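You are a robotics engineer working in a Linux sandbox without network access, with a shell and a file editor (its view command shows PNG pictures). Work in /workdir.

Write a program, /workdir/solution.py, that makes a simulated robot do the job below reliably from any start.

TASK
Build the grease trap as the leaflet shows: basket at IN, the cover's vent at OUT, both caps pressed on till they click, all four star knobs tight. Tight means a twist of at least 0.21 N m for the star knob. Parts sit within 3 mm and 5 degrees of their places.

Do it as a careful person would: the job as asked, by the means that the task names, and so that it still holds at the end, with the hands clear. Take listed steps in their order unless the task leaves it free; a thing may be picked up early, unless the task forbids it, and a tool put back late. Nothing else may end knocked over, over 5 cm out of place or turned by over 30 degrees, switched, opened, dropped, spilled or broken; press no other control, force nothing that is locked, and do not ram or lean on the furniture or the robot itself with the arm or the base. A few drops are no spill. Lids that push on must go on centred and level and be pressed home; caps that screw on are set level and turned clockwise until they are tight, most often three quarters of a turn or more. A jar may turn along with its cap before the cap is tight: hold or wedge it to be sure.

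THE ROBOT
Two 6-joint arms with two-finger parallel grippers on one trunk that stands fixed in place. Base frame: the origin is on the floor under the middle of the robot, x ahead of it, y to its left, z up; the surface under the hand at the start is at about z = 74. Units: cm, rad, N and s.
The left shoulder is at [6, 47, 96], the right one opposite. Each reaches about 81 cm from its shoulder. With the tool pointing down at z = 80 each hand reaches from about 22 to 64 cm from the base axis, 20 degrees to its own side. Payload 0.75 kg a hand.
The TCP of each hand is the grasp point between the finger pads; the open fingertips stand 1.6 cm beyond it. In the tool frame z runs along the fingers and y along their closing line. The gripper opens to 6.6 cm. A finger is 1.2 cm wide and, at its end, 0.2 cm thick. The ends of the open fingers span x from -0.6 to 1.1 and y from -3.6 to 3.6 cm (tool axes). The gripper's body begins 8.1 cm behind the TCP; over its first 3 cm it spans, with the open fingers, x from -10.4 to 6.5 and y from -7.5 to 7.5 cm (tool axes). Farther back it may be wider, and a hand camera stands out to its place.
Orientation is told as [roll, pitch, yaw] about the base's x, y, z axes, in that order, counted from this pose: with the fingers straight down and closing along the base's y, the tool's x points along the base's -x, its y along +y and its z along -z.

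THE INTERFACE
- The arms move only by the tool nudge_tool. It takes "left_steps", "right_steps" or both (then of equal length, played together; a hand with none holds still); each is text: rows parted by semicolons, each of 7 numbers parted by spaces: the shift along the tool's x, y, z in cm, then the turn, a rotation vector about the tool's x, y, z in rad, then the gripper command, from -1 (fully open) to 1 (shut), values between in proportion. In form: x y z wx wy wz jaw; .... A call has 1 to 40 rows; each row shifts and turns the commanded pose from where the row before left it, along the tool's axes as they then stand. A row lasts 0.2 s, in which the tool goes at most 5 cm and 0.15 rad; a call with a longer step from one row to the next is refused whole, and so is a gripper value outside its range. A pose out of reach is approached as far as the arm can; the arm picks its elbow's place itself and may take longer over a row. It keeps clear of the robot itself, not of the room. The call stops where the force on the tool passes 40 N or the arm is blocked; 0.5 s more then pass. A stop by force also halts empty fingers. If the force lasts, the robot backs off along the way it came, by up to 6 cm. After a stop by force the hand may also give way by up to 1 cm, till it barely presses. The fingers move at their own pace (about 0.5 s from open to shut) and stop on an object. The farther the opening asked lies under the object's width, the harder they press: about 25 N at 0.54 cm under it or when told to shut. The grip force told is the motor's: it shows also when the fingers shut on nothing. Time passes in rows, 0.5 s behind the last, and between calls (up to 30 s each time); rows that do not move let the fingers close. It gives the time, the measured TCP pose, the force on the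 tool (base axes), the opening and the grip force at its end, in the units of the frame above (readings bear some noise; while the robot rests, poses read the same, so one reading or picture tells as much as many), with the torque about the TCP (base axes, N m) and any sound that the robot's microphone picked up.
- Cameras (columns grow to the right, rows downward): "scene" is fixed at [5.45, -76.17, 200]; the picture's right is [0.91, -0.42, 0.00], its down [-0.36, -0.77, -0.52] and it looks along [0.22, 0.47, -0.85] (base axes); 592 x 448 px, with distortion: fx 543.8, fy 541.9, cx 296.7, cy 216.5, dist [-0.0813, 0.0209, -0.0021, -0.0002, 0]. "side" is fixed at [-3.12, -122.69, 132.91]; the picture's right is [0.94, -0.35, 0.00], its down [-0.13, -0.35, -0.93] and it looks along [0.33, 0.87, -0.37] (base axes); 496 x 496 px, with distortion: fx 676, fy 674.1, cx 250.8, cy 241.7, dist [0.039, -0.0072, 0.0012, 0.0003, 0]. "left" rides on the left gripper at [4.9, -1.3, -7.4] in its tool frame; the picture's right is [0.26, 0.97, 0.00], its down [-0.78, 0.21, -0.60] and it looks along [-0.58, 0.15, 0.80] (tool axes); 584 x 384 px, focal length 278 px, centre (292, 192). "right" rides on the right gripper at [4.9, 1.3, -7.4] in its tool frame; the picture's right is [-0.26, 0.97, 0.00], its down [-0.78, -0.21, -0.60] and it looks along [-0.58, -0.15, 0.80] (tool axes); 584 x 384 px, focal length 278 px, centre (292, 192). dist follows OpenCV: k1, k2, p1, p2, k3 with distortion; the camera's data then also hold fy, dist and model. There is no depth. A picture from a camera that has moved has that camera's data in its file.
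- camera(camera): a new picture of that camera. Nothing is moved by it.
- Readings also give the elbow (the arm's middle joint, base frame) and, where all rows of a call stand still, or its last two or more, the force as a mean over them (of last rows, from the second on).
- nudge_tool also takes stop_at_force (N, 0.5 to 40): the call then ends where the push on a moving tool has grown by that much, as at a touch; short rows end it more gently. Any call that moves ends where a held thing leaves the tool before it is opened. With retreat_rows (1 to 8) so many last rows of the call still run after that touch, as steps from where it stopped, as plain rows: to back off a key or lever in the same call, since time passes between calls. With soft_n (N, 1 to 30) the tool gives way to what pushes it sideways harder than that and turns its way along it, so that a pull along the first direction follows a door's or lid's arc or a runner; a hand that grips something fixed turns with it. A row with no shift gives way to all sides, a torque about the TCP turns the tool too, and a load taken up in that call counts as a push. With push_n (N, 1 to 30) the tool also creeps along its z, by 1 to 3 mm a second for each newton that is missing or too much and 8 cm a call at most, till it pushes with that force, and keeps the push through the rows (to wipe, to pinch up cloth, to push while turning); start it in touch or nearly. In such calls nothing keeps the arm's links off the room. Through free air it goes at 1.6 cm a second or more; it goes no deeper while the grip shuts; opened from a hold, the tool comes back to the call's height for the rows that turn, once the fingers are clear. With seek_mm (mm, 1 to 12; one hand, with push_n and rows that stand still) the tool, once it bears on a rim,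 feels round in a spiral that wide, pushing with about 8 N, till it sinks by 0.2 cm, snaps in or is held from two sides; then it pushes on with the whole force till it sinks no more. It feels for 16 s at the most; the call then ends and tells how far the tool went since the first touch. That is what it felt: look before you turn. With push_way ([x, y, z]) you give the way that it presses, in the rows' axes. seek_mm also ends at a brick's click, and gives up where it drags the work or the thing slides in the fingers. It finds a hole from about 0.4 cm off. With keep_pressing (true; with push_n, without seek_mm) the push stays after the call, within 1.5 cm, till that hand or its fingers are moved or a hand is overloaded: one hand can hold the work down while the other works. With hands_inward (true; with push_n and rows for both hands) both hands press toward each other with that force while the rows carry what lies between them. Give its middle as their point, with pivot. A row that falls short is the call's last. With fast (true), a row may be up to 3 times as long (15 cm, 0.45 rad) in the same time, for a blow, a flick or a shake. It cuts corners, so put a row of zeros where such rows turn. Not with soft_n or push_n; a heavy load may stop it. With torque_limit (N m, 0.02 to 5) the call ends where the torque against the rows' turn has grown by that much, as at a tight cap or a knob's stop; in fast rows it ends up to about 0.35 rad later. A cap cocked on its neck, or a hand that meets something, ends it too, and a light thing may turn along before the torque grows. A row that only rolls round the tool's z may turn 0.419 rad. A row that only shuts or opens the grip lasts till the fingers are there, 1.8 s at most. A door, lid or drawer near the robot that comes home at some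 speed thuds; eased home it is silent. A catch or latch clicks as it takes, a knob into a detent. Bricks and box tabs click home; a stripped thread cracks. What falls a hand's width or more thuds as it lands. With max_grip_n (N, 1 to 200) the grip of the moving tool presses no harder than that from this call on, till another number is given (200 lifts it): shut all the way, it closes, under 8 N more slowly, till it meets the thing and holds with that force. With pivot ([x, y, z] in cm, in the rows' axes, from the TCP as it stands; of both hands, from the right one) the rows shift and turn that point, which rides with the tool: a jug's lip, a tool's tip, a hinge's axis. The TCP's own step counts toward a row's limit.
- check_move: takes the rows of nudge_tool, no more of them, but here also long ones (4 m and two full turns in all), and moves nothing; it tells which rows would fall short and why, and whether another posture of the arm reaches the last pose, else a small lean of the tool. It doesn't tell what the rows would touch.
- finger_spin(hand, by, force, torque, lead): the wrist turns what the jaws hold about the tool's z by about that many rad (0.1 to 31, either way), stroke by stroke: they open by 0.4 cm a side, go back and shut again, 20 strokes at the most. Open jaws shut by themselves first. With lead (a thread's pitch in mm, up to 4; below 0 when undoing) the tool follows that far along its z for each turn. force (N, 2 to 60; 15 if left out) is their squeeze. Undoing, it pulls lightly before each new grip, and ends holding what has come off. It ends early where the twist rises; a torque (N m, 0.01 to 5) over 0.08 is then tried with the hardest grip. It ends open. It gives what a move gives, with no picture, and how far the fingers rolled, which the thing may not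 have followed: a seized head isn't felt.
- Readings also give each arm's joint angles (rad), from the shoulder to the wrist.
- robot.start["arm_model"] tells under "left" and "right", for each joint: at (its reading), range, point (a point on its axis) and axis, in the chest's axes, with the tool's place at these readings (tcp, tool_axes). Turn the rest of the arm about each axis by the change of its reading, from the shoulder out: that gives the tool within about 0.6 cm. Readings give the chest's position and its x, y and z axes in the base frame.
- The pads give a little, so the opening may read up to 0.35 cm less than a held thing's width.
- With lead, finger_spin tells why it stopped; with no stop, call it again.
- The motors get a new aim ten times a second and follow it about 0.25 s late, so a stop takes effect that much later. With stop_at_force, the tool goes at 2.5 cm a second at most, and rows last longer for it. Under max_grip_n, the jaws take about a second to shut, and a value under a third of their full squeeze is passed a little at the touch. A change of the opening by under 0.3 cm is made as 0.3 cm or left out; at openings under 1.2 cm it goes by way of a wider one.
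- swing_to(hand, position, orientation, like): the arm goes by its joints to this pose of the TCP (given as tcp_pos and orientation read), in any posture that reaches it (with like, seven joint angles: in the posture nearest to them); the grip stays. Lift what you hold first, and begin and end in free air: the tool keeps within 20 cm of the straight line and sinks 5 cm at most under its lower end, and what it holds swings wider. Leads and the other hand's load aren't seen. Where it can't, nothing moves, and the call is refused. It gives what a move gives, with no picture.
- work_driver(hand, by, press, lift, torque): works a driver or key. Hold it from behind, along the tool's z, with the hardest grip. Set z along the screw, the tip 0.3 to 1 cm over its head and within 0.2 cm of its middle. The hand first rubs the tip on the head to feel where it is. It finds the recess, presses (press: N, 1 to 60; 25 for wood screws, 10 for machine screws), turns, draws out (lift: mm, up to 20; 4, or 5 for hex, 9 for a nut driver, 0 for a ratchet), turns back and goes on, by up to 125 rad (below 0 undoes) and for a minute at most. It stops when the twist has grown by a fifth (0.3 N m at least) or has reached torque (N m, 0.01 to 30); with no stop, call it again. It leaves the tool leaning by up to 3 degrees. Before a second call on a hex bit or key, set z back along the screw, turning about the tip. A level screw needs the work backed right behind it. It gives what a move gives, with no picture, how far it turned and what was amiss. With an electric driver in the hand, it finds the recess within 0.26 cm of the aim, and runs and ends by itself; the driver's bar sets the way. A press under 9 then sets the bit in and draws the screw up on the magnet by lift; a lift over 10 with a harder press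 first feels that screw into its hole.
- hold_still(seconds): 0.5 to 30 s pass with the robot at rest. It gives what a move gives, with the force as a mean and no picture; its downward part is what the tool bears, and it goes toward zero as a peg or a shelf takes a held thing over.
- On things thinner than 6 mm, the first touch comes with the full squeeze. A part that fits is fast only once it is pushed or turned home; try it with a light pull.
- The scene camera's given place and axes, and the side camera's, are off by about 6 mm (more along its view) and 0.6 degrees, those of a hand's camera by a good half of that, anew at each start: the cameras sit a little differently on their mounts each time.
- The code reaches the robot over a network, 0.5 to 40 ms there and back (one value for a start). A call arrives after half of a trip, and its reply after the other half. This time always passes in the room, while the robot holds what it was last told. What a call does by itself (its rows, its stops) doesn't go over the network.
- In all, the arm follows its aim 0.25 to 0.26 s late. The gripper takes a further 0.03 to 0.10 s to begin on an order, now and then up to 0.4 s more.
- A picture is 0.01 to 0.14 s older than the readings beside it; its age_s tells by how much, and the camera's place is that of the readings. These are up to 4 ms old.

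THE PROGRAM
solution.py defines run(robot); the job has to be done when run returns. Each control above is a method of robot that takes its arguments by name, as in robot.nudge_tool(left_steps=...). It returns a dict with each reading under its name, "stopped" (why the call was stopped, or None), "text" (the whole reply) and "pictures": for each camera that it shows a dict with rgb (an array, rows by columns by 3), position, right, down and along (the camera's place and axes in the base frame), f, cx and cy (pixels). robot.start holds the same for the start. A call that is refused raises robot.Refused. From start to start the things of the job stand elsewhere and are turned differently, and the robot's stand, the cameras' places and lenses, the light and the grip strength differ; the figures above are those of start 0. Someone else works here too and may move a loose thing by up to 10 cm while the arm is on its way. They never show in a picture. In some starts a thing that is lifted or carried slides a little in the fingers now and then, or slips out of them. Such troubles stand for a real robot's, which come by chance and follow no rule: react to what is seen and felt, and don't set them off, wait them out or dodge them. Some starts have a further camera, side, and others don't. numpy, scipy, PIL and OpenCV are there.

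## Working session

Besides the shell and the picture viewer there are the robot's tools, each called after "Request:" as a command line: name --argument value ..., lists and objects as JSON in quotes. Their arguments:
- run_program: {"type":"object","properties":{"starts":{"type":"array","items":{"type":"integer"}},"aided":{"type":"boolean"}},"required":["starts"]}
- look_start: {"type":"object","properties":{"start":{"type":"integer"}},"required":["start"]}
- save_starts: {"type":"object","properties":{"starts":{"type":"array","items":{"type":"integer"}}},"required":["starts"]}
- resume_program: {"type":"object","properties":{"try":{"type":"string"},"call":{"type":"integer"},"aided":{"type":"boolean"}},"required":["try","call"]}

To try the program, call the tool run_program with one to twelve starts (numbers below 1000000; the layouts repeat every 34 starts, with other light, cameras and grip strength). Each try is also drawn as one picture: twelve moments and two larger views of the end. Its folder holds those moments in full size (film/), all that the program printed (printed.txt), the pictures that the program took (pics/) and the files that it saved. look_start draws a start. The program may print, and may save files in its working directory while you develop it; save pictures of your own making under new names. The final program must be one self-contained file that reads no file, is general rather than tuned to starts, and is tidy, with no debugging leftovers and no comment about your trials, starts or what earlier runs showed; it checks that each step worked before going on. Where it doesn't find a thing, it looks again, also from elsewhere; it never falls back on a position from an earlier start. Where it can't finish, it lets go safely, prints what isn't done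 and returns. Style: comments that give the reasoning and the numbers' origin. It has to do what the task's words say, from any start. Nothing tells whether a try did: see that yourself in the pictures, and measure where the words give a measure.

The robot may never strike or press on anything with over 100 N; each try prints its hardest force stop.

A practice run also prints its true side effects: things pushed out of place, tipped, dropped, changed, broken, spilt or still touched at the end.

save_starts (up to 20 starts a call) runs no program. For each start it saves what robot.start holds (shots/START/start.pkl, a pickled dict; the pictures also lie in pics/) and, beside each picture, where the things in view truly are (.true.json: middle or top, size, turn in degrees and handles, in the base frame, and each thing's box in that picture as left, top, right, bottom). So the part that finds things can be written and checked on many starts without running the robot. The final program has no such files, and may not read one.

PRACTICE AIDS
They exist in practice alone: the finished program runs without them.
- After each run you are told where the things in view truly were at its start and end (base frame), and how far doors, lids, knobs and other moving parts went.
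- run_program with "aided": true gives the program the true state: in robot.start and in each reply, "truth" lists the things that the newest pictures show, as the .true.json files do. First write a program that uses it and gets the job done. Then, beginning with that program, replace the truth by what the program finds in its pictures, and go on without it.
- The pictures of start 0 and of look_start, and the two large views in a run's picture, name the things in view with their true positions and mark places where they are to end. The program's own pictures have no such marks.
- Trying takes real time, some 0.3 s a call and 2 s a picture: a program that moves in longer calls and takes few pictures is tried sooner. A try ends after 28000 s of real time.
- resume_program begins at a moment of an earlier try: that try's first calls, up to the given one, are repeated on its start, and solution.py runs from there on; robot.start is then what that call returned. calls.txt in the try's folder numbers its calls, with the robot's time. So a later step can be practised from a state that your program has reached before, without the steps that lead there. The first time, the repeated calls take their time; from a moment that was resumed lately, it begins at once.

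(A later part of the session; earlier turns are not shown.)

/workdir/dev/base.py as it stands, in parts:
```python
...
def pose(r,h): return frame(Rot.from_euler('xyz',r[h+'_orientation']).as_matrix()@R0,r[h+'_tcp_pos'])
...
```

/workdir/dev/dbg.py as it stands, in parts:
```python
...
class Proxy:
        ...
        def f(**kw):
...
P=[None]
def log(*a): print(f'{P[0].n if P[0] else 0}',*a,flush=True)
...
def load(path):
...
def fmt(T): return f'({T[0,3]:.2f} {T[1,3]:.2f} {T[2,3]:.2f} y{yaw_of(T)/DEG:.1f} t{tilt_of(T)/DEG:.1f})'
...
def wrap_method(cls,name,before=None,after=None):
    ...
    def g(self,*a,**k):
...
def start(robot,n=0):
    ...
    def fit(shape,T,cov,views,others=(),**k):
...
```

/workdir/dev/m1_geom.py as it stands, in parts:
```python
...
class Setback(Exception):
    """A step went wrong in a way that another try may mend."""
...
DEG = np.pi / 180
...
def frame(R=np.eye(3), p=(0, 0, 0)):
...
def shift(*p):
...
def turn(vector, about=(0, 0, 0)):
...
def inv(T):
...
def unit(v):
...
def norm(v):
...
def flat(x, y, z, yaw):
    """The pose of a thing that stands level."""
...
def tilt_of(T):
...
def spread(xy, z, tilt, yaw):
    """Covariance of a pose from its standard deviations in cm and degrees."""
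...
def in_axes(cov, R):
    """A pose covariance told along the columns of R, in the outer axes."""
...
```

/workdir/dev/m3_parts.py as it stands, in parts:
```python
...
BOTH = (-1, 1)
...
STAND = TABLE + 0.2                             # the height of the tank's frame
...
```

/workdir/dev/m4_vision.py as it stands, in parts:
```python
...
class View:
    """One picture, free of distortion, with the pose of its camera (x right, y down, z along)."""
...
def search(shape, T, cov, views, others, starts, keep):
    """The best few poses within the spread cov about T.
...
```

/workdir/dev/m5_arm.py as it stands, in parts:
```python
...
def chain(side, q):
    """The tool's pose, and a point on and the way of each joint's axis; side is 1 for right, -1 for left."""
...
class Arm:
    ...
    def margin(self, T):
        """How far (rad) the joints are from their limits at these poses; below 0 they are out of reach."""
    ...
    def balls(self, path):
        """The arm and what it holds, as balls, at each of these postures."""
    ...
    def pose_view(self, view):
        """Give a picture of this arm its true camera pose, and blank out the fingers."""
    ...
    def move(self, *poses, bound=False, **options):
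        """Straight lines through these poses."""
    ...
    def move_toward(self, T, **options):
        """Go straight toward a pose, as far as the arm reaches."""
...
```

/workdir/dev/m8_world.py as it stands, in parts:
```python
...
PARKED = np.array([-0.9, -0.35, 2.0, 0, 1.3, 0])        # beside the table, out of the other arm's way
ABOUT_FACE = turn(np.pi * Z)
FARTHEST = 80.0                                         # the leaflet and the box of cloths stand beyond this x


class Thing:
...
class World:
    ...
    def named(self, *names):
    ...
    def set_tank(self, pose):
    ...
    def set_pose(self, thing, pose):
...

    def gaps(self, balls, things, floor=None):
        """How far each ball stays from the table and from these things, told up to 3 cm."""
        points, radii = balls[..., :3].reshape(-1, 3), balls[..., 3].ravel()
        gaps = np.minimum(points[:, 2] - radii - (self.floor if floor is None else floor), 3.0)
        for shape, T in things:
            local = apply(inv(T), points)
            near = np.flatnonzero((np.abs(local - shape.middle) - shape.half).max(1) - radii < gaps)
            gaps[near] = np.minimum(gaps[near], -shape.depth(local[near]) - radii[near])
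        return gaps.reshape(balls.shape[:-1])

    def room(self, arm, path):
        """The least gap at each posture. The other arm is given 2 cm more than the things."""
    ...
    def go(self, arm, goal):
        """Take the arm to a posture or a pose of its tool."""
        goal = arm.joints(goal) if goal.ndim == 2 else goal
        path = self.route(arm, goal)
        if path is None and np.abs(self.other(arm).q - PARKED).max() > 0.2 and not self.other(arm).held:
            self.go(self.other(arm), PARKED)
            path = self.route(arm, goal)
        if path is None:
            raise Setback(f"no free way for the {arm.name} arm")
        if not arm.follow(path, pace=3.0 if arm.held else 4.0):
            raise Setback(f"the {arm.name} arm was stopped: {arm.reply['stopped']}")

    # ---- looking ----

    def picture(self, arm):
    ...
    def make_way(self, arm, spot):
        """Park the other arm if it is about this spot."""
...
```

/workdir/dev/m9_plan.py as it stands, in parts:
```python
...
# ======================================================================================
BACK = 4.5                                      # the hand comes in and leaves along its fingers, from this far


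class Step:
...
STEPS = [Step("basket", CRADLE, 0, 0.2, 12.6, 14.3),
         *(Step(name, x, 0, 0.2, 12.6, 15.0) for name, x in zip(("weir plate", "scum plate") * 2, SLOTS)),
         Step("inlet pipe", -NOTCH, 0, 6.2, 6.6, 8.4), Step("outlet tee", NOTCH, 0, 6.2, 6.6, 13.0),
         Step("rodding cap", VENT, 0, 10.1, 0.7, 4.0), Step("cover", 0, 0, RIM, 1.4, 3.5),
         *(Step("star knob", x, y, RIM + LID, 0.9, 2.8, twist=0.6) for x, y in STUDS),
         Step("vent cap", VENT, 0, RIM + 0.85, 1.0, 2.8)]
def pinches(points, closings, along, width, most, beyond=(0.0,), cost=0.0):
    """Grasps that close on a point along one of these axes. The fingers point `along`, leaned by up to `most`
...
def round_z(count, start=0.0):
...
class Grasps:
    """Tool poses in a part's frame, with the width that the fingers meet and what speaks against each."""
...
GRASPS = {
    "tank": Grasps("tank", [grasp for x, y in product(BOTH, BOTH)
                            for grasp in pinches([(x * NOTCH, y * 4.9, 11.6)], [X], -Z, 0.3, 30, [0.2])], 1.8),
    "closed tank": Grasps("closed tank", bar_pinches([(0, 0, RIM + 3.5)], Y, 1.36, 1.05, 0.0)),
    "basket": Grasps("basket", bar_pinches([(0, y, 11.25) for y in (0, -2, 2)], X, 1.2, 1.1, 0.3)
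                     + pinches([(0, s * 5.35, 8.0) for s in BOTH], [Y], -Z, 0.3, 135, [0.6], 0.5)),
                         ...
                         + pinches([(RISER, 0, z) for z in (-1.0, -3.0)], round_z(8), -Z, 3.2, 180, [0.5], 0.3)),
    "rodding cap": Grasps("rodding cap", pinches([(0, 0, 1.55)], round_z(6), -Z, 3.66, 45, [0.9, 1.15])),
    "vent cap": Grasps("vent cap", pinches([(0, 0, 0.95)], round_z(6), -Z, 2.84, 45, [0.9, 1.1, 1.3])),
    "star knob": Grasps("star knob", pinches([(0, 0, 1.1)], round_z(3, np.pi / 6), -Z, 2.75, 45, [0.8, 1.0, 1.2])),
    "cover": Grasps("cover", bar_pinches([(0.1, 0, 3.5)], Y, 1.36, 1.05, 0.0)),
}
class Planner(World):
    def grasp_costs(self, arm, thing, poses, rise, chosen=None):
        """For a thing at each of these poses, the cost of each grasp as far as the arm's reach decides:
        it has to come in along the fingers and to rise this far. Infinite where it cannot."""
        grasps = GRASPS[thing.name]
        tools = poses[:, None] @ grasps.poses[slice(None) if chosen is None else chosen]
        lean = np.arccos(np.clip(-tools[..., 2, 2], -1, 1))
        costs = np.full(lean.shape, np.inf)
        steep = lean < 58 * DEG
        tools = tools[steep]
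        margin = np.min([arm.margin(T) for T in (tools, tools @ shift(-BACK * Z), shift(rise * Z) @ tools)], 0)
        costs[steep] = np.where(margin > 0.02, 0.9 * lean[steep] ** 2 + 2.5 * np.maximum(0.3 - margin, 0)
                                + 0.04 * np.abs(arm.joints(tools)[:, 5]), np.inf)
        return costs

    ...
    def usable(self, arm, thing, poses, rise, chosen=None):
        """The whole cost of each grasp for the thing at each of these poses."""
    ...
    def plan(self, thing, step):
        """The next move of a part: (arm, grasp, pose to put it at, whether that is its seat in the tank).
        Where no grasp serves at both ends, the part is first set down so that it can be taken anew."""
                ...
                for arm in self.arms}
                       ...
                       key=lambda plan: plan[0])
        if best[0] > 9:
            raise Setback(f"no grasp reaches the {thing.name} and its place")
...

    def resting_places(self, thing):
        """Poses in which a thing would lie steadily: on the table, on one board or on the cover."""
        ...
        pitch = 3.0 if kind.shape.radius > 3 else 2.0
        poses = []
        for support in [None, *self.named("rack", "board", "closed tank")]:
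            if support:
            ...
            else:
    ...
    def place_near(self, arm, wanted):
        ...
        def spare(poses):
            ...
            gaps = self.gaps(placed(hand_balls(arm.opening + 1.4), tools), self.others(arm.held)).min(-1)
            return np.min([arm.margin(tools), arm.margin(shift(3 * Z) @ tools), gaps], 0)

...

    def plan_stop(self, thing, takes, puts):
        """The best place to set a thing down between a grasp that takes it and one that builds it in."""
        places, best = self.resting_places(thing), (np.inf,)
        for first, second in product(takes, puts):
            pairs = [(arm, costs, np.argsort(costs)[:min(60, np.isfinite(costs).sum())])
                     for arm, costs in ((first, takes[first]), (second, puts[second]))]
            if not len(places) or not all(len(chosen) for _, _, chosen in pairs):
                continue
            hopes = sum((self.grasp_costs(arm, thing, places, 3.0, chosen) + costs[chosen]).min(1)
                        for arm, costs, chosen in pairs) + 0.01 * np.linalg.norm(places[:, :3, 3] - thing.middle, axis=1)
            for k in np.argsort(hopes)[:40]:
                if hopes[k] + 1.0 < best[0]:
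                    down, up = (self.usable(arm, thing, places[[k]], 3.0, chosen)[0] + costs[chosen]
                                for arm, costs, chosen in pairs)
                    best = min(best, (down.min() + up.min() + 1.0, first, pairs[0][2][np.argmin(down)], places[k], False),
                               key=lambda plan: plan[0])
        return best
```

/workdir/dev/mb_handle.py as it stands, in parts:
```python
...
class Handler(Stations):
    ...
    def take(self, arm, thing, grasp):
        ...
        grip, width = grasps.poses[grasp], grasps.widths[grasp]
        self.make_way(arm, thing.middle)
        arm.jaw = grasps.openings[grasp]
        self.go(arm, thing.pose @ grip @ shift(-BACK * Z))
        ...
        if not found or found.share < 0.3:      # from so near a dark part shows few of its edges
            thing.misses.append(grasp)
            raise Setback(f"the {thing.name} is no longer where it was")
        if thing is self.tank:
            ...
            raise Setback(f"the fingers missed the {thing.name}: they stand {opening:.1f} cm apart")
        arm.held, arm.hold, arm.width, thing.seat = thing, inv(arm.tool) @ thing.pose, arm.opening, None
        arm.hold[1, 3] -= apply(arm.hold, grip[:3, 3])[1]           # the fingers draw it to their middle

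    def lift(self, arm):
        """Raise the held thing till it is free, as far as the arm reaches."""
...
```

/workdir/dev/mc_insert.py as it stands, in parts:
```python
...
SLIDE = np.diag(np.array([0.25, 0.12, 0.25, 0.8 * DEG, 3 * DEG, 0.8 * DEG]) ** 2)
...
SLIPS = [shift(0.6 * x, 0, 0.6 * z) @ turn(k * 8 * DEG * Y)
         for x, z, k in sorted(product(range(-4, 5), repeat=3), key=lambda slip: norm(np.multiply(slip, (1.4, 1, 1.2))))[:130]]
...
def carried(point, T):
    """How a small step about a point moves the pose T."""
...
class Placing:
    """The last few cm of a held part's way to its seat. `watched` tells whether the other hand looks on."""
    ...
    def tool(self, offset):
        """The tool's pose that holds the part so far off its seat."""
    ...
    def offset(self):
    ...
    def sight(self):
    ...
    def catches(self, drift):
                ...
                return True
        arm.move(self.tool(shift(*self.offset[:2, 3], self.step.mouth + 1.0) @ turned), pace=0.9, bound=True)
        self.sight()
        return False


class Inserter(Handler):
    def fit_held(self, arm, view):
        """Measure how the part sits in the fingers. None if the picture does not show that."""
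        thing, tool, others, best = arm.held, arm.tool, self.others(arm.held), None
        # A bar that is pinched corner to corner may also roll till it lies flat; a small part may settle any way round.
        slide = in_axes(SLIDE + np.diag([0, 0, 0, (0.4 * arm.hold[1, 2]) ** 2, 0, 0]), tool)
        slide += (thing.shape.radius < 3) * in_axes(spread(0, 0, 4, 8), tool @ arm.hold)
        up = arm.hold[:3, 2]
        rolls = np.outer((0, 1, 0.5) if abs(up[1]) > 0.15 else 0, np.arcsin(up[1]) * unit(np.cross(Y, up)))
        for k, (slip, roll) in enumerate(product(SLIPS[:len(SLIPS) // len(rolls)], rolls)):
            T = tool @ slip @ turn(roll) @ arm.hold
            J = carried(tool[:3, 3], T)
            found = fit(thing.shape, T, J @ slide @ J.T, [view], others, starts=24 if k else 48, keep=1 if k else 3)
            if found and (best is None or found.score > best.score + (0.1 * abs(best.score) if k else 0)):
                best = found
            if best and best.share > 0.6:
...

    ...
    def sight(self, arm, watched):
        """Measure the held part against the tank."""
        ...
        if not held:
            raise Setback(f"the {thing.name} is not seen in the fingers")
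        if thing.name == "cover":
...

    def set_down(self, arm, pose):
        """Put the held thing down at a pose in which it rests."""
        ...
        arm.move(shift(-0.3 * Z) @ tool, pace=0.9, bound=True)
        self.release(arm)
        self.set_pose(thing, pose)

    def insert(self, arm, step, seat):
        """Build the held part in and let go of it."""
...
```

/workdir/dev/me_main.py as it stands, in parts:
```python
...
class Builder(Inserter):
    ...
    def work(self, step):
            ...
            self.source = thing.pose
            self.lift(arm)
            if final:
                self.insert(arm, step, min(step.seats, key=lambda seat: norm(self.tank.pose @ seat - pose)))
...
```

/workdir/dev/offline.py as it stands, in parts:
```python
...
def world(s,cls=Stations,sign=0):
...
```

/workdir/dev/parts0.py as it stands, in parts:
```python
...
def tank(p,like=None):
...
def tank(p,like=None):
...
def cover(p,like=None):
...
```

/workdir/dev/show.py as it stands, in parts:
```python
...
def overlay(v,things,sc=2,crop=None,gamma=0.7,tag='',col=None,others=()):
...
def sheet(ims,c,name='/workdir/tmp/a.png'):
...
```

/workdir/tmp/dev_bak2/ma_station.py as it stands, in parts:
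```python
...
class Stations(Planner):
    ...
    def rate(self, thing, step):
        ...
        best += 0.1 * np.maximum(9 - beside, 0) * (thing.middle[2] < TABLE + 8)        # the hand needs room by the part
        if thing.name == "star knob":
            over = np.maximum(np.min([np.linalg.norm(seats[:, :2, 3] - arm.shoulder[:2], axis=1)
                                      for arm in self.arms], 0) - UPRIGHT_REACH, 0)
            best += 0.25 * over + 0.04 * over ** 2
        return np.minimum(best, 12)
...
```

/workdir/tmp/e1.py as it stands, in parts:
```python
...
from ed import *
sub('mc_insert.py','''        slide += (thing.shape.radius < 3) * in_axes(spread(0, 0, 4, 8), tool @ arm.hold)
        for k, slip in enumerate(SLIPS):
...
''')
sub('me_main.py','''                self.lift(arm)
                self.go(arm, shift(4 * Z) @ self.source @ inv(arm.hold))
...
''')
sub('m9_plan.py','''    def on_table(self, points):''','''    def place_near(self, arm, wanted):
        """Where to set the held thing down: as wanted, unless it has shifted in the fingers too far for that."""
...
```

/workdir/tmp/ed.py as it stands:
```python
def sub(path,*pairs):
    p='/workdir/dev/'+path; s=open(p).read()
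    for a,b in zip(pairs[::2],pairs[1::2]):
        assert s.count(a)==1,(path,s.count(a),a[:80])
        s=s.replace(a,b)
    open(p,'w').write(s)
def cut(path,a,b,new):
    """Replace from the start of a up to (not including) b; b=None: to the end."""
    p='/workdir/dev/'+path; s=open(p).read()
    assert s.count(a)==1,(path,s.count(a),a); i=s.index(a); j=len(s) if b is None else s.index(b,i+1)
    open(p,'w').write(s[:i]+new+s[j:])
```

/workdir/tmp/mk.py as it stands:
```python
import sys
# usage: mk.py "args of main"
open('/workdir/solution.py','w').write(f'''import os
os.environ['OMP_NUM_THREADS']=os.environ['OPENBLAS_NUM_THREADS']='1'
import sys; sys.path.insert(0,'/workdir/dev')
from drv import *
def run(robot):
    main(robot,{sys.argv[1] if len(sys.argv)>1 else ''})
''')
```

View /workdir/tmp/a.png

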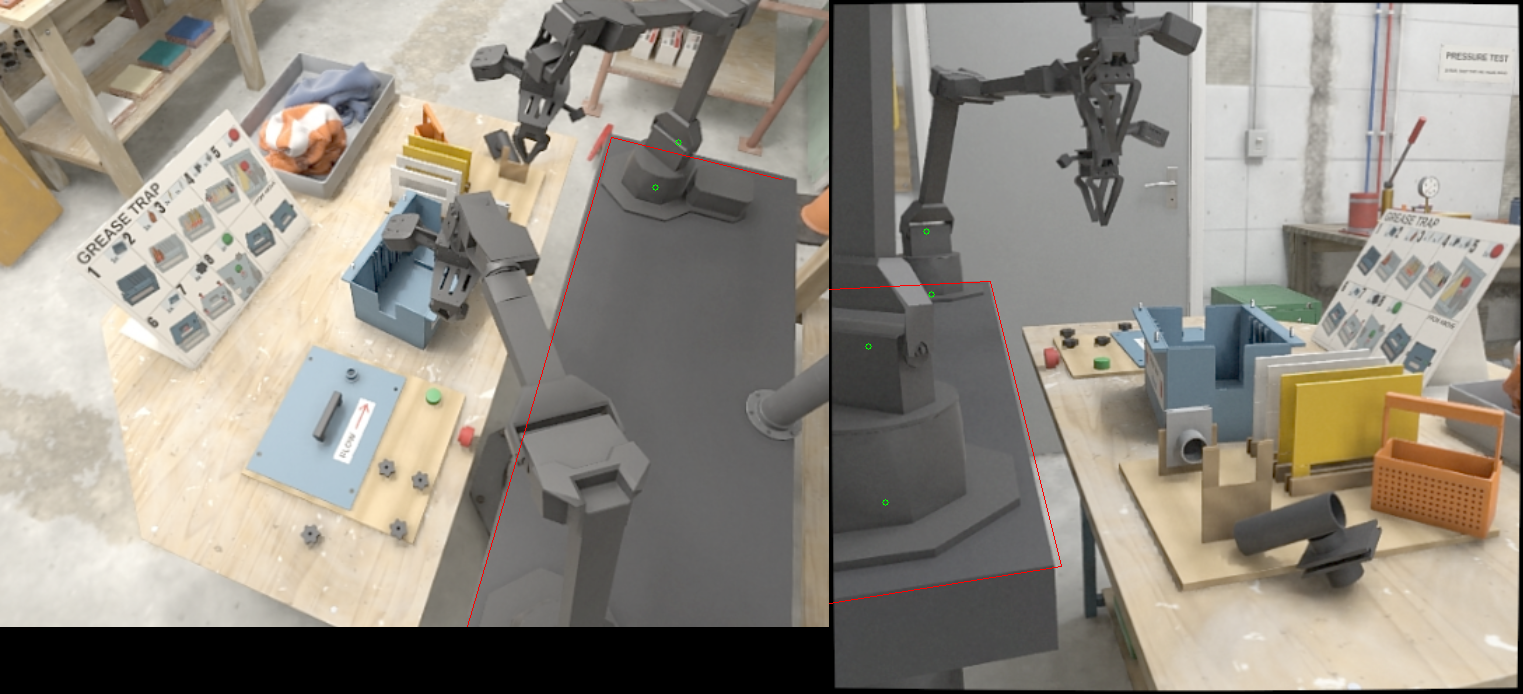

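```bash
cd /workdir && cat > tmp/e2.py <<'EOF'
import sys; sys.path.insert(0,'/workdir/tmp')
from ed import *
sub('m8_world.py','''stand beyond this x
''','''stand beyond this x
OWN_STAND = (19.5, 84.8)                                # its front (x) and top (z), and 1.5 cm that the robot keeps off it
''','''        """How far each ball stays from the table and from these things, told up to 3 cm."""
        points, radii = balls[..., :3].reshape(-1, 3), balls[..., 3].ravel()
        gaps = np.minimum(points[:, 2] - radii - (self.floor if floor is None else floor), 3.0)
''','''        """How far each ball stays from the table, the robot's stand and these things, told up to 3 cm."""
        points, radii = balls[..., :3].reshape(-1, 3), balls[..., 3].ravel()
        gaps = np.minimum(np.minimum(points[:, 2] - self.floor, (points[:, ::2] - OWN_STAND).max(1)) - radii, 3.0)
''','def gaps(self, balls, things, floor=None):','def gaps(self, balls, things):',
'''            raise Setback(f"the {arm.name} arm was stopped: {arm.reply['stopped']}")
''','''            raise Setback(f"the {arm.name} arm was stopped: {arm.reply['stopped']}")
        if norm((arm.tool - chain(arm.side, goal)[0])[:3, 3]) > 2.5:
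            raise Setback(f"the {arm.name} arm has not got where it was sent")
''')
sub('mb_handle.py','''        self.make_way(arm, thing.middle)
        arm.jaw = grasps''','''        thing.misses.append(grasp)              # till it has worked
        self.make_way(arm, thing.middle)
        arm.jaw = grasps''','''            thing.misses.append(grasp)
            raise Setback(f"the {thing.name} is no''','''            raise Setback(f"the {thing.name} is no''','''            thing.misses.append(grasp)
            self.release''','''            self.release''','''        arm.held, arm.hold, arm.width, thing.seat =''','''        thing.misses.pop()
        arm.held, arm.hold, arm.width, thing.seat =''')
sub('m9_plan.py','''-Z, 3.66, 45, [0.9, 1.15])),''','''-Z, 3.66, 135, [0.9, 1.15])),''','''-Z, 2.84, 45, [0.9, 1.1, 1.3])),''','''-Z, 2.84, 135, [0.9, 1.1, 1.3])),''',
'''    "star knob": Grasps("star knob", pinches([(0, 0, 1.1)], round_z(3, np.pi / 6), -Z, 2.75, 45, [0.8, 1.0, 1.2])),
''','''    # A hand that leans far finds the stud poorly.
    "star knob": Grasps("star knob", [(pose, width, cost + 12 * max(0.92 + pose[2, 2], 0)) for pose, width, cost in
                                      pinches([(0, 0, 1.1)], round_z(3, np.pi / 6), -Z, 2.75, 45, [0.8, 1.0, 1.2])]),
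''')
cut('m9_plan.py','    def resting_places(self, thing):','        poses = []\n','''    def resting_places(self, thing, turns=1):
        """Poses in which a thing would lie steadily: on the table, on one board or on the cover.
        Of those that are the same after 1 / turns of a turn, only one is given."""
        kind, others, rests = thing.kind, self.others(thing), [np.eye(4)]
        if thing.name == "outlet tee":
            rests = [rest for rest in kind.rests if abs(tilt_of(rest) - 58 * DEG) < 0.04 or abs(rest[2, 1]) > 0.9]
        elif thing.name.endswith("cap") and tilt_of(thing.pose) > 1:        # on its side, but facing another way
            rests += [shift(kind.shape.half[0] * Z) @ turn(s * np.pi / 2 * X) for s in BOTH]
        turned = np.array([turn(Z * yaw) @ rest for rest in rests
                           for yaw in np.arange(0, 2 * np.pi / turns - 0.01, np.pi / 6)])
        pitch = 3.0 if kind.shape.radius > 3 or len(rests) > 1 else 2.0
''')
sub('m9_plan.py','''        places, best = self.resting_places(thing), (np.inf,)
''','''        places, best = self.resting_places(thing, thing.kind.turns if tilt_of(thing.pose) < 0.2 else 1), (np.inf,)
''','''arm.margin(shift(3 * Z) @ tools), gaps], 0)''','''arm.margin(shift(3 * Z) @ tools), gaps + 0.25], 0)''')
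sub('mc_insert.py','''        arm.move(self.tool(shift(*self.offset[:2, 3], self.step.mouth + 1.0) @ turned), pace=0.9, bound=True)
        self.sight()
''','''        self.world.turn_back(arm)
        arm.move(shift((self.step.mouth + 1.0 - self.height) * Z) @ arm.tool, pace=0.9, bound=True)
        self.sight()
''','''    def set_down(self, arm, pose):''','''    def turn_back(self, arm):
        """Undo the held knob by more than it has been turned: had its thread caught, it would lift the tank."""
        arm.move_toward(turn(1.0 * Z, about=(arm.tool @ arm.hold)[:3, 3]) @ arm.tool, pace=0.7, bound=True)

    def set_down(self, arm, pose):''')
sub('me_main.py','''                self.lift(arm)
                place =''','''                if thing.name == "star knob":
                    self.turn_back(arm)
                self.lift(arm)
                place =''')
EOF
grep -n "gaps(.*floor\|gaps(.*, TABLE" dev/m*.py | cut -c1-150; python tmp/e2.py; cat > tmp/t73.py <<'EOF'
import sys; sys.path.insert(0,'/workdir/dev')
from rp import *
from dbg import load
d='/workdir/runs/041_start164'
cks=sorted(int(p.split('_')[-1][:-4]) for p in glob.glob(d+'/ck_*')); print(cks)
w=load(d+'/ck_397.pkl'); b=w.named('rodding cap')[0]; st=STEPS[7]
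b.misses=[]
for lap in range(3):
    t=time.time(); a,g,pose,final=w.plan(b,st); G=GRASPS[b.name].poses[g]; print(fmt(b.pose),'|',a.name,g,fmt(b.pose@G),'|',fmt(pose),fmt(pose@G),final,round(time.time()-t,1))
    if final: break
    w.set_pose(b,pose)
print('upside down'); w.set_pose(b,shift(40,45,76.3)@turn(np.pi*X))
for lap in range(3):
    t=time.time(); a,g,pose,final=w.plan(b,st); G=GRASPS[b.name].poses[g]; print(fmt(b.pose),'|',a.name,g,fmt(b.pose@G),'|',fmt(pose),fmt(pose@G),final,round(time.time()-t,1))
    if final: break
    w.set_pose(b,pose)
print([w.room(a,[PARKED]) for a in w.arms], {k:len(g.poses) for k,g in GRASPS.items()})
EOF
export OMP_NUM_THREADS=1; python tmp/t73.py
```

```text
dev/m8_world.py:72:    def gaps(self, balls, things, floor=None):
[52, 87, 109, 120, 141, 151, 174, 188, 211, 224, 247, 260, 285, 296, 320, 397, 409, 432, 444, 467, 479]
(28.23 18.91 75.73 y-90.1 t91.6) | left 20 (26.77 18.91 76.58 y179.9 t174.1) | (34.69 31.97 76.63 y180.0 t90.0) (34.69 33.41 77.52 y90.0 t172.5) False 4.3
(34.69 31.97 76.63 y180.0 t90.0) | left 53 (34.69 34.24 77.18 y-90.0 t127.5) | (34.96 -12.97 84.39 y1.0 t0.1) (34.95 -12.43 86.66 y91.0 t142.6) True 3.0
upside downTraceback (most recent call last):
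  File "/workdir/tmp/t73.py", line 14, in <module>
    t=time.time(); a,g,pose,final=w.plan(b,st); G=GRASPS[b.name].poses[g]; print(fmt(b.pose),'|',a.name,g,fmt(b.pose@G),'|',fmt(pose),fmt(pose@G),final,round(time.time()-t,1))
                                  ~~~~~~^^^^^^
  File "/workdir/dev/m9_plan.py", line 159, in plan
    raise Setback(f"no grasp reaches the {thing.name} and its place")
m1_geom.Setback: no grasp reaches the rodding cap and its place
```

Request:
save_starts --starts '[166]'

```text
shots/166: start.pkl, pics/000_scene.true.json, pics/000_right.true.json, pics/000_left.true.json, pics/000_side.true.json
```

```bash
cd /workdir && cat dev/m6_calib.py
```

```text
from m5_arm import *
# ======================================================================================
# Calibration: what the motors' readings are off by, from how things at rest look out of several postures.
# ======================================================================================


def loosened(info, floor):
    """Information that is nowhere surer than the covariance `floor` allows."""
    return info @ np.linalg.inv(np.eye(6) + floor @ info)


def find_fingers(view, opening):
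    """A hand's camera sees its own fingers, and so where it truly sits. That is 0.35 cm off its told place,
    and twice that along its view; from so near, such steps are too large for a single search."""
    tips, cov, along = finger_tips(opening), spread(0.35, 0.35, 0.35, 0.35), view.pose[:3, 2]
    fits = [fit(tips, view.pose @ shift(step) @ inv(view.pose), cov, [view], keep=1)
            for step in product((-0.3, 0.3), (-0.3, 0.3), np.arange(-1.8, 1.9, 0.6))]
    best = max(filter(None, fits), key=lambda found: found.share)
    return refine(tips, best.pose, np.eye(4), cov + block_diag(0.3 * np.outer(along, along), np.zeros((3, 3))), [view], ())


def colour_cast(view, opening):
    """The fingers serve as a grey card; in white light they have 3 % more red and 7 % less blue than green."""
    fingers = cv2.erode(view.silhouette([solid.corners for solid in finger_solids(opening)]), np.ones((31, 31), np.uint8))
    logs = np.log(cv2.GaussianBlur(view.rgb, (0, 0), 2)[fingers > 0] + 10)
    return np.median(logs - logs[:, 1:2], 0) - [0.03, 0, -0.07]


class Calibration:
    """Least squares over both arms' joint offsets and camera mounts and the poses of some landmarks."""

    def __init__(self, arms):
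        self.arms, self.marks, self.sightings = arms, [], []
        self.mounts = []
        for arm in arms:
            view = View(arm.robot.start["pictures"][arm.name], arm.told_mount)
            found = find_fingers(view, arm.opening)
            arm.mount, arm.cast = inv(found.pose) @ arm.told_mount, colour_cast(view, arm.opening)
            self.mounts.append((arm.mount, np.linalg.inv(found.cov + spread(0.03, 0.03, 0.1, 0.1))))
        self.solve()

    def add_mark(self, shape, pose, cov):
        self.marks.append(SimpleNamespace(shape=shape, pose=pose, first=pose, sure=np.linalg.inv(cov)))
        self.solve()
        return self.marks[-1]

    def slopes(self, view, mark):
        """The camera's pose, and how each unknown moves the landmark as this camera places it."""
        arm, at = view.arm, mark.pose[:3, 3]
        tool, points, axes = chain(arm.side, angles(arm.side, view.read) + arm.offsets)
        camera, R = tool @ arm.mount, tool[:3, :3]
        J = np.zeros((6, 24 + 6 * len(self.marks)))
        k, m = 12 * self.arms.index(arm), 24 + 6 * [other is mark for other in self.marks].index(True)
        J[:, k:k + 6] = np.c_[np.cross(axes, at - points), axes].T
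        J[:3, k + 6:k + 9] = R
        J[:, k + 9:k + 12] = np.c_[np.cross(R.T, at - camera[:3, 3]), R.T].T
        J[:, m:m + 6] = -np.eye(6)
        return camera, J

    def solve(self):
        for _ in range(4):
            priors = []
            for arm, (mount, sure) in zip(self.arms, self.mounts):
                priors += [(np.diag(1 / (np.array([2, 2, 2, 3, 3, 3]) * DEG) ** 2), -arm.offsets),
                           (sure, step_to(arm.mount, mount))]
            priors += [(mark.sure, step_to(mark.pose, mark.first)) for mark in self.marks]
            A, b = block_diag(*(sure for sure, _ in priors)), np.concatenate([sure @ off for sure, off in priors])
            for seen in self.sightings:
                camera, J = self.slopes(seen, seen.mark)
                off, sure = step_to(camera @ seen.pose, seen.mark.pose), in_axes(seen.sure, camera)
                sure = sure / (1 + seen.doubt / 20)         # a wrong fit soon counts for little
                seen.doubt = off @ in_axes(seen.sure, camera) @ off
                A, b = A + J.T @ sure @ J, b + J.T @ sure @ off
            self.cov = np.linalg.inv(A)
            steps = iter((self.cov @ b).reshape(-1, 6))
            for arm in self.arms:
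                arm.offsets, arm.mount = arm.offsets + next(steps), moved(arm.mount, next(steps))
            for mark in self.marks:
                mark.pose = moved(mark.pose, next(steps))

    def look_for(self, mark, view, others=()):
        """Fit a landmark within what is still unknown."""
        view.arm.pose_view(view)
        J = self.slopes(view, mark)[1]
        cov = J @ self.cov @ J.T + spread(0.15, 0.15, 0.3, 0.3)
        return fit(mark.shape, mark.pose, cov, [view], others, starts=200 if cov[0, 0] + cov[1, 1] > 2 else 48)

    def add(self, mark, view, found):
        back = inv(view.pose)
        # The arm's model itself is good to about half a millimetre and a tenth of a degree.
        sure = in_axes(loosened(found.info, spread(0.05, 0.05, 0.1, 0.1)), back)
        self.sightings.append(SimpleNamespace(mark=mark, arm=view.arm, read=view.read, pose=back @ found.pose,
                                              sure=sure, doubt=0.0))
        self.solve()
```

```bash
cd /workdir && cat > tmp/e3.py <<'EOF'
import sys; sys.path.insert(0,'/workdir/tmp')
from ed import *
cut('m9_plan.py','''    "rodding cap": Grasps(''','''    "cover": Grasps(''','''    # A small part that has tumbled is taken from the side or from below.
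    "rodding cap": Grasps("rodding cap", pinches([(0, 0, 1.55)], round_z(6), -Z, 3.66, 105, [0.9, 1.15])
                          + pinches([(0, 0, 1.1)], round_z(6), Z, 3.66, 45, [1.15])),
    "vent cap": Grasps("vent cap", pinches([(0, 0, 0.95)], round_z(6), -Z, 2.84, 105, [0.9, 1.1, 1.3])
                       + pinches([(0, 0, 0.55)], round_z(6), Z, 2.84, 45, [1.2])),
    # A hand that leans by more than 23 degrees finds the stud poorly.
    "star knob": Grasps("star knob", [
        (pose, width, cost + np.clip(12 * (0.92 + pose[2, 2]), 0, 2.2)) for pose, width, cost in
        pinches([(0, 0, 1.1)], round_z(3, np.pi / 6), -Z, 2.75, 45, [0.8, 1.0, 1.2])
        + pinches([(0, 0, 0.85)], round_z(3), Z, 3.0, 135, [1.25], 0.3)]),
''')
sub('m9_plan.py','''        elif thing.name.endswith("cap") and tilt_of(thing.pose) > 1:        # on its side, but facing another way
            rests += [shift(kind.shape.half[0] * Z)''','''        elif kind.shape.radius < 3 and tilt_of(thing.pose) > 1:     # on its side, as a step toward standing
            rests += [shift(kind.shape.half[1] * Z)''','best[0] > 9:','best[0] > 10:')
EOF
python tmp/e3.py; cat > tmp/t73.py <<'EOF'
import sys; sys.path.insert(0,'/workdir/dev')
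from rp import *
from dbg import load
def trial(w,b,st,T):
    w.set_pose(b,T); b.misses=[]; print(b.name)
    for lap in range(4):
        t=time.time()
        try: a,g,pose,final=w.plan(b,st)
        except Setback as e: print('  ',e); break
        G=GRASPS[b.name].poses[g]; print('  ',fmt(b.pose),a.name,'%.0f'%(tilt_of(b.pose@G)/DEG),'->',fmt(pose),'%.0f'%(tilt_of(pose@G)/DEG),final,round(time.time()-t,1))
        if final: break
        w.set_pose(b,pose)
w=load('/workdir/runs/041_start164/ck_397.pkl'); b=w.named('rodding cap')[0]
trial(w,b,STEPS[7],shift(40,48,76.3)@turn(np.pi*X))
d='/workdir/runs/041_start167'; L=open(d+'/out.txt').read()
w=load(d+'/ck_%s.pkl'%re.search(r'(\d+) CK step13',L)[1]); b=w.named('vent cap')[0]
trial(w,b,STEPS[13],shift(45,30,76.4)@turn(np.pi*X)); trial(w,b,STEPS[13],shift(45,30,76.22)@turn(2*Z)@turn(np.pi/2*X))
w=load(d+'/ck_%s.pkl'%re.search(r'(\d+) CK step11',L)[1]); b=w.named('star knob')[0]; w.set_tank(flat(49.5,-2,STAND,160*DEG))
trial(w,b,STEPS[11],shift(52,30,76.4)@turn(np.pi*X)); trial(w,b,STEPS[11],shift(52,30,76.18)@turn(2*Z)@turn(np.pi/2*X))
print([w.room(a,[PARKED]) for a in w.arms], {k:len(g.poses) for k,g in GRASPS.items()}, [round(tilt_of(r)/DEG) for r in KINDS['star knob'].rests])
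EOF
export OMP_NUM_THREADS=1; python tmp/t73.py; cat > tmp/t74.py <<'EOF'
import sys; sys.path.insert(0,'/workdir/dev')
from rp import *
st=pickle.load(open('/workdir/shots/166/start.pkl','rb'))
w=Builder(SimpleNamespace(start=st)); a=w.left
def view(n):
    p=glob.glob(f'/workdir/runs/040_start166/pics/{n}_left.png')[0]; d=json.load(open(p[:-4]+'.json')); d['rgb']=cv2.imread(p)[:,:,::-1]
    v=View(d); a.read=v.pose@inv(a.told_mount); v.arm,v.read,v.opening,v.cast=a,a.read,2.75,a.cast; a.pose_view(v); return v
k=Thing('star knob',np.eye(4)); w.things=[k]; a.held=k; a.opening=2.75
v=view(824); best=None
for y in range(0,60,15):
    T=a.tool@inv(frame(DOWN,2.0*Z))@turn(y*DEG*Z); f=fit(k.shape,T,spread(0.4,0.4,8,10),[v]); best=f if best is None or f.score>best.score else best
a.hold=inv(a.tool)@best.pose; ims=[]
for n in (820,824,862,866,870,874,875):
    v=view(n); f=w.fit_held(a,v); print(n,f and (round(f.share,2),f.count),fmt(inv(frame(DOWN))@a.hold))
    if n>865: ims.append(overlay(v,[(k.shape,a.tool@a.hold)],2.2,[220,80,380,230],tag=str(n)))
sheet(ims,4)
EOF
python tmp/t74.py
```

```text
rodding cap
   no grasp reaches the rodding cap and its place
vent cap
   no grasp reaches the vent cap and its place
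vent cap
   (45.00 30.00 76.22 y114.6 t90.0) left 142 -> (42.27 6.13 87.86 y-10.8 t0.0) 127 True 1.6
star knob
   no grasp reaches the star knob and its place
star knob
   (52.00 30.00 76.18 y114.6 t90.0) left 165 -> (37.42 -3.03 88.88 y30.0 t90.0) 165 False 3.0
   (37.42 -3.03 88.88 y30.0 t90.0) right 135 -> (43.15 9.78 87.50 y160.0 t0.0) 135 True 3.7
[array([3.]), array([3.])] {'tank': 56, 'closed tank': 182, 'basket': 572, 'weir plate': 122, 'scum plate': 122, 'inlet pipe': 214, 'outlet tee': 1251, 'rodding cap': 852, 'vent cap': 1200, 'star knob': 456, 'cover': 182} [180, 0, 38, 90, 90]
820 (np.float64(0.86), 90) (-0.34 -0.01 -2.24 y0.0 t7.7)
824 (np.float64(0.87), 90) (-0.32 -0.01 -2.27 y-0.1 t7.4)
862 (np.float64(0.82), 91) (-0.39 -0.01 -2.21 y-0.6 t10.6)
866 (np.float64(0.88), 91) (-0.39 -0.00 -2.22 y-0.7 t10.5)
870 (np.float64(0.82), 94) (-0.41 -0.01 -2.20 y-22.7 t10.9)
874 None (-0.41 -0.01 -2.20 y-22.7 t10.9)
875 None (-0.41 -0.01 -2.20 y-22.7 t10.9)
```

View /workdir/tmp/a.png

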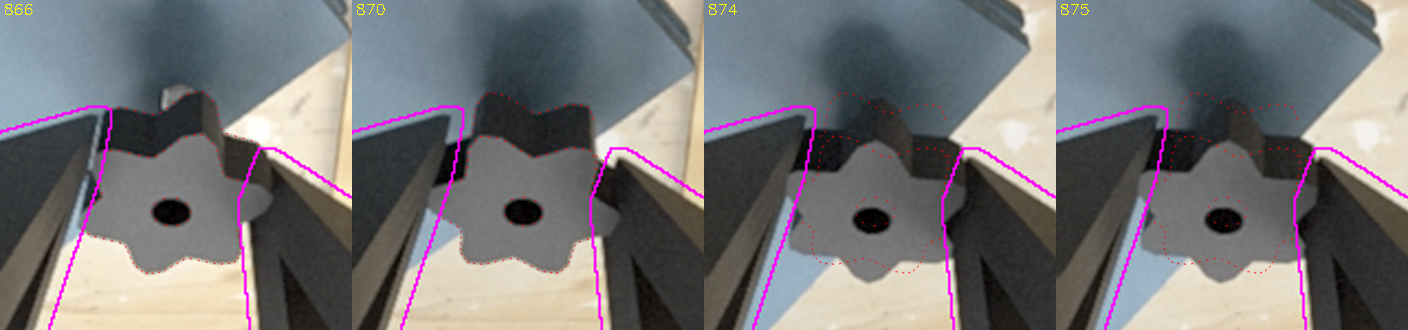

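```bash
cd /workdir && cat > tmp/e4.py <<'EOF'
import sys; sys.path.insert(0,'/workdir/tmp')
from ed import *
cut('mc_insert.py','''        # A bar that is pinched corner to corner may also roll''','''            J = carried(tool[:3, 3], T)''','''        slide = in_axes(SLIDE + np.diag([0, 0, 0, (0.4 * arm.hold[1, 2]) ** 2, 0, 0]), tool)
        holds, up = [arm.hold], arm.hold[:3, 2]
        if thing.shape.radius < 3:              # a small part may settle any way round, and a knob may spin
            slide += in_axes(spread(0, 0, 4, 8), tool @ arm.hold)
            holds += [arm.hold @ turn(s * 20 * DEG * Z) for s in BOTH if thing.name == "star knob"]
        elif abs(up[1]) > 0.15:                 # a bar that is pinched corner to corner may roll till it lies flat
            holds += [turn(share * np.arcsin(up[1]) * unit(np.cross(Y, up))) @ arm.hold for share in (1, 0.5)]
        for k, (slip, hold) in enumerate(product(SLIPS[:len(SLIPS) // len(holds)], holds)):
            T = tool @ slip @ hold
''')
cut('m9_plan.py','''    def plan_stop(self''',None,'''    def plan_stop(self, thing, takes, puts):
        """The best place to set a thing down between a grasp that takes it and one that builds it in."""
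        everywhere, best = self.resting_places(thing, thing.kind.turns if tilt_of(thing.pose) < 0.2 else 1), (np.inf,)
        for up, first, second in product(np.unique(everywhere[:, 2, :3].round(3) + 0.0, axis=0), takes, puts):
            places = everywhere[everywhere[:, 2, :3] @ up > 0.998]
            steep = -GRASPS[thing.name].poses[:, :3, 2] @ up > np.cos(LEANEST)
            pairs = [(arm, costs, [k for k in np.argsort(costs) if steep[k] and costs[k] < np.inf][:60])
                     for arm, costs in ((first, takes[first]), (second, puts[second]))]
            if not all(chosen for _, _, chosen in pairs):
                continue
            hopes = sum((self.grasp_costs(arm, thing, places, 3.0, chosen) + costs[chosen]).min(1)
                        for arm, costs, chosen in pairs) + 0.01 * np.linalg.norm(places[:, :3, 3] - thing.middle, axis=1)
            for k in np.argsort(hopes)[:40]:
                if hopes[k] + 1.0 < best[0]:
                    down, on = (self.usable(arm, thing, places[[k]], 3.0, chosen)[0] + costs[chosen]
                                for arm, costs, chosen in pairs)
                    best = min(best, (down.min() + on.min() + 1.0, first, pairs[0][2][np.argmin(down)], places[k], False),
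                               key=lambda plan: plan[0])
        return best
''')
sub('m9_plan.py','steep = lean < 58 * DEG','steep = lean < LEANEST','''from this far
''','''from this far
LEANEST = 58 * DEG                              # a hand that leans farther comes too near the table
''')
EOF
python tmp/e4.py; export OMP_NUM_THREADS=1; python tmp/t73.py;  python tmp/t74.py | tail -3
```

```text
rodding cap
   (40.00 48.00 76.30 y0.0 t180.0) left 135 -> (37.71 34.95 76.63 y0.0 t90.0) 135 False 3.9
   (37.71 34.95 76.63 y-180.0 t90.0) left 128 -> (34.96 -12.97 84.39 y1.0 t0.1) 143 True 3.0
vent cap
   (45.00 30.00 76.40 y0.0 t180.0) left 135 -> (46.79 30.56 76.22 y150.0 t90.0) 135 False 3.0
   (46.79 30.56 76.22 y-30.0 t90.0) left 135 -> (42.27 6.13 87.86 y-40.8 t0.0) 135 True 1.6
vent cap
   (45.00 30.00 76.22 y114.6 t90.0) left 142 -> (42.27 6.13 87.86 y-10.8 t0.0) 127 True 1.6
star knob
   no grasp reaches the star knob and its place
star knob
   (52.00 30.00 76.18 y114.6 t90.0) left 180 -> (52.73 24.50 76.18 y-150.0 t90.0) 180 False 2.6
   (52.73 24.50 76.18 y-150.0 t90.0) left 135 -> (43.15 9.78 87.50 y130.0 t0.0) 135 True 3.2
[array([3.]), array([3.])] {'tank': 56, 'closed tank': 182, 'basket': 572, 'weir plate': 122, 'scum plate': 122, 'inlet pipe': 214, 'outlet tee': 1251, 'rodding cap': 852, 'vent cap': 1200, 'star knob': 456, 'cover': 182} [180, 0, 38, 90, 90]
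870 (np.float64(0.82), 94) (-0.41 -0.01 -2.20 y-22.7 t10.9)
874 (np.float64(0.85), 89) (-0.22 0.00 -2.23 y-47.9 t10.9)
875 (np.float64(0.85), 89) (-0.21 0.01 -2.25 y-47.9 t10.8)
```

```bash
cd /workdir && python - <<'EOF'
import sys; sys.path.insert(0,'/workdir/tmp')
from ed import *
sub('m9_plan.py','best[0] > 10:','best[0] > 14:','(0, 0, 0.85)','(0, 0, 0.75)')
EOF
cat >> tmp/t73.py <<'EOF'
for r in ('039_start120','039_start123','039_start125','039_start126','041_start167'):
    d='/workdir/runs/'+r; L=open(d+'/out.txt').read(); w=load(d+'/ck_%s.pkl'%re.search(r'(\d+) CK step6',L)[1]); b=w.named('outlet tee')[0]
    print(re.search(r'set_down.*',L)[0]); trial(w,b,STEPS[6],b.pose)
EOF
export OMP_NUM_THREADS=1; python tmp/t73.py | tail -n +9 | grep -v "^outlet\|array"
```

```text
star knob
   (52.00 30.00 76.40 y0.0 t180.0) left 135 -> (46.82 33.56 76.18 y150.0 t90.0) 135 False 2.8
   (46.82 33.56 76.18 y150.0 t90.0) left 135 -> (43.15 9.78 87.50 y-50.0 t0.0) 135 True 3.4
star knob
   (52.00 30.00 76.18 y114.6 t90.0) left 180 -> (52.73 24.50 76.18 y-150.0 t90.0) 180 False 2.6
   (52.73 24.50 76.18 y-150.0 t90.0) left 135 -> (43.15 9.78 87.50 y130.0 t0.0) 135 True 3.0
set_down (37.67 -24.86 76.38 y47.7 t58.0)
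   (35.00 -30.40 75.92 y-4.7 t54.4) right 162 -> (37.67 -24.86 76.38 y47.7 t58.0) 170 False 6.5
   (37.67 -24.86 76.38 y47.7 t58.0) right 140 -> (32.85 12.24 80.24 y89.3 t0.6) 158 True 0.3
set_down (50.67 -42.36 76.38 y-167.7 t58.0)
   (52.08 -40.37 76.41 y10.8 t54.2) right 178 -> (50.67 -42.36 76.38 y-167.7 t58.0) 153 False 4.6
   (50.67 -42.36 76.38 y-167.7 t58.0) right 132 -> (54.76 -10.06 80.57 y-42.3 t0.1) 158 True 0.1
set_down (52.45 -43.74 77.44 y139.1 t90.0)
   (51.11 -61.61 76.91 y-148.7 t88.6) right 162 -> (52.45 -43.74 77.44 y139.1 t90.0) 161 False 4.5
   (52.45 -43.74 77.44 y139.1 t90.0) right 125 -> (54.93 -14.59 80.49 y-39.8 t0.2) 142 True 0.1
set_down (37.92 -40.87 76.38 y-17.7 t58.0)
   (38.01 -39.39 77.24 y-99.4 t89.4) right 152 -> (37.92 -40.87 76.38 y-17.7 t58.0) 129 False 4.6
   (37.92 -40.87 76.38 y-17.7 t58.0) right 140 -> (33.95 8.97 80.23 y88.3 t0.3) 158 True 0.3
set_down (43.14 -36.23 76.38 y-132.3 t58.0)
   (45.35 -55.59 76.54 y-42.6 t89.2) right 133 -> (43.14 -36.23 76.38 y-132.3 t58.0) 134 False 4.5
   (43.14 -36.23 76.38 y-132.3 t58.0) right 145 -> (42.22 5.98 80.56 y89.7 t0.4) 150 True 0.3
```

```bash
cd /workdir && cat >> dev/drv.py <<'EOF'
def unscrewtest(w):
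    c=Placing.catches; n=Builder.nearest_seat; st={'k':0,'miss':False}
    def catches(j,d):
        r=c(j,d)
        if r and st['k']<2: st['k']+=1; st['miss']=True; raise Setback('TEST')
        return r
    def ns(w,t,s):
        seat,m=n(w,t,s)
        if st['miss']: st['miss']=False; return seat,1.0
        return seat,m
    Placing.catches=catches; Builder.nearest_seat=ns
    wrap_method(Builder,'lift',after=lambda r,w,a:log('  lifted',a.force,fmt(a.tool),w.picture(a) and [(t['name'][-5:],t['centre']) for t in P[0].truth if 'tank' in t['name'] or 'cover' in t['name']]))
    wrap_method(Builder,'turn_back',before=lambda w,a:log('  turn_back',fmt(a.tool)),after=lambda r,w,a:log('  turned',fmt(a.tool),a.force))
EOF
python tmp/mk.py "**by_start(s164=dict(until=8),other=dict(skip=8,until=10,hook=unscrewtest))"
```

```text
(no output)
```

Request:
run_program --starts '[164,166]' --aided true

```text
start 164: the program ran to its end; ended at 1159 s after 594 calls; force stops 0; side effects: none; picture: runs/043_start164/film.png
truly, at the start (base frame, cm): grease trap tank middle [46.0, -9.1, 81.2], turned 82.0 degrees; strainer basket middle [56.8, -47.1, 80.7], turned -139.0 degrees; weir plate middle [52.5, -28.4, 80.9], turned -90.0 degrees; scum plate middle [52.5, -35.6, 80.9], turned -90.0 degrees; weir plate middle [52.5, -32.0, 80.9], turned -90.0 degrees; scum plate middle [52.5, -39.2, 80.9], turned -90.0 degrees; inlet pipe middle [36.0, -30.9, 79.2], turned -90.0 degrees; outlet tee middle [40.1, -52.7, 77.1], turned -41.0 degrees; grease trap cover middle [50.5, 25.0, 76.8], turned -90.0 degrees; rodding cap middle [26.6, 19.1, 75.8], turned 91.0 degrees; star knob middle [45.1, 43.6, 74.8], turned 27.0 degrees; star knob middle [31.9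, 37.9, 75.6], turned -120.0 degrees; star knob middle [37.5, 29.4, 75.6], turned 180.0 degrees; star knob middle [31.3, 29.4, 75.6], turned 180.0 degrees; vent cap middle [34.5, 14.0, 75.6], turned 180.0 degrees; lid board middle [45.0, 25.0, 74.4], turned -90.0 degrees
truly, at the end (base frame, cm): grease trap tank middle [34.0, -3.5, 81.2], turned -89.0 degrees; strainer basket middle [34.1, 5.1, 80.3], turned 90.0 degrees; weir plate middle [34.1, 0.5, 80.5], turned 91.0 degrees; scum plate middle [34.0, -8.3, 80.5], turned -89.0 degrees; weir plate middle [33.9, -5.4, 80.5], turned -90.0 degrees; scum plate middle [34.1, -2.4, 80.5], turned 90.0 degrees; inlet pipe middle [34.0, 9.4, 83.6], turned 90.0 degrees; outlet tee middle [34.2, -15.3, 81.2], turned -89.0 degrees; grease trap cover middle [50.5, 25.1, 76.8], turned -91.0 degrees; rodding cap middle [34.2, -13.2, 85.5], turned 170.0 degrees; star knob middle [45.1, 43.6, 74.8], turned 27.0 degrees; star knob middle [32.0, 38.2, 75.6], turned -120.0 degrees; star knob middle [37.5, 29.6, 75.6], turned 179.0 degrees; star knob middle [31.3, 29.7, 75.6], turned 179.0 degrees; vent cap middle [34.4, 14.3, 75.6], turned 179.0 degrees; trap parts board middle [45.0, -38.9, 79.1], turned -90.0 degrees

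start 166: the program ran to its end; ended at 735 s after 326 calls; force stops 0; side effects: none; picture: runs/043_start166/film.png
truly, at the start (base frame, cm): grease trap tank middle [53.0, -2.3, 81.2], turned -27.0 degrees; strainer basket middle [60.2, -42.4, 80.7], turned 114.0 degrees; weir plate middle [62.5, -23.4, 80.9], turned -90.0 degrees; scum plate middle [62.5, -30.6, 80.9], turned -90.0 degrees; weir plate middle [62.5, -27.0, 80.9], turned -90.0 degrees; scum plate middle [62.5, -34.2, 80.9], turned -90.0 degrees; inlet pipe middle [46.0, -25.9, 79.2], turned -90.0 degrees; outlet tee middle [41.0, -32.9, 77.7], turned 90.0 degrees; grease trap cover middle [59.7, 29.4, 76.8], turned -90.0 degrees; rodding cap middle [41.7, 24.9, 75.9], turned -180.0 degrees; star knob middle [48.9, 49.9, 74.8], turned 101.0 degrees; star knob middle [41.4, 49.5, 74.8], turned 162.0 degrees; star knob middle [46.7, 33.8, 75.6], turned -180.0 degrees; star knob middle [41.8, 37.2, 75.6], turned -25.0 degrees; vent cap middle [39.0, 15.3, 75.4], turned 12.0 degrees; lid board middle [54.2, 29.4, 74.4], turned -90.0 degrees
truly, at the end (base frame, cm): grease trap tank middle [49.3, -2.3, 81.2], turned -49.0 degrees; strainer basket middle [60.2, -42.4, 80.7], turned 114.0 degrees; weir plate middle [62.5, -23.4, 80.9], turned -90.0 degrees; scum plate middle [62.5, -30.6, 80.9], turned -90.0 degrees; weir plate middle [62.5, -27.0, 80.9], turned -90.0 degrees; scum plate middle [62.5, -34.2, 80.9], turned -90.0 degrees; inlet pipe middle [46.0, -25.9, 79.2], turned -90.0 degrees; outlet tee middle [41.0, -32.9, 77.7], turned 90.0 degrees; grease trap cover middle [49.3, -2.2, 89.0], turned -49.0 degrees; rodding cap middle [41.7, 24.9, 75.9], turned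 -180.0 degrees; star knob middle [48.9, 49.9, 74.8], turned 101.0 degrees; star knob middle [41.4, 49.5, 74.8], turned 162.0 degrees; star knob middle [46.7, 33.8, 75.6], turned -180.0 degrees; star knob middle [36.1, -0.6, 88.3], turned 155.0 degrees; vent cap middle [39.0, 15.3, 75.4], turned 12.0 degrees; lid board middle [54.2, 29.4, 74.4], turned -90.0 degrees
```

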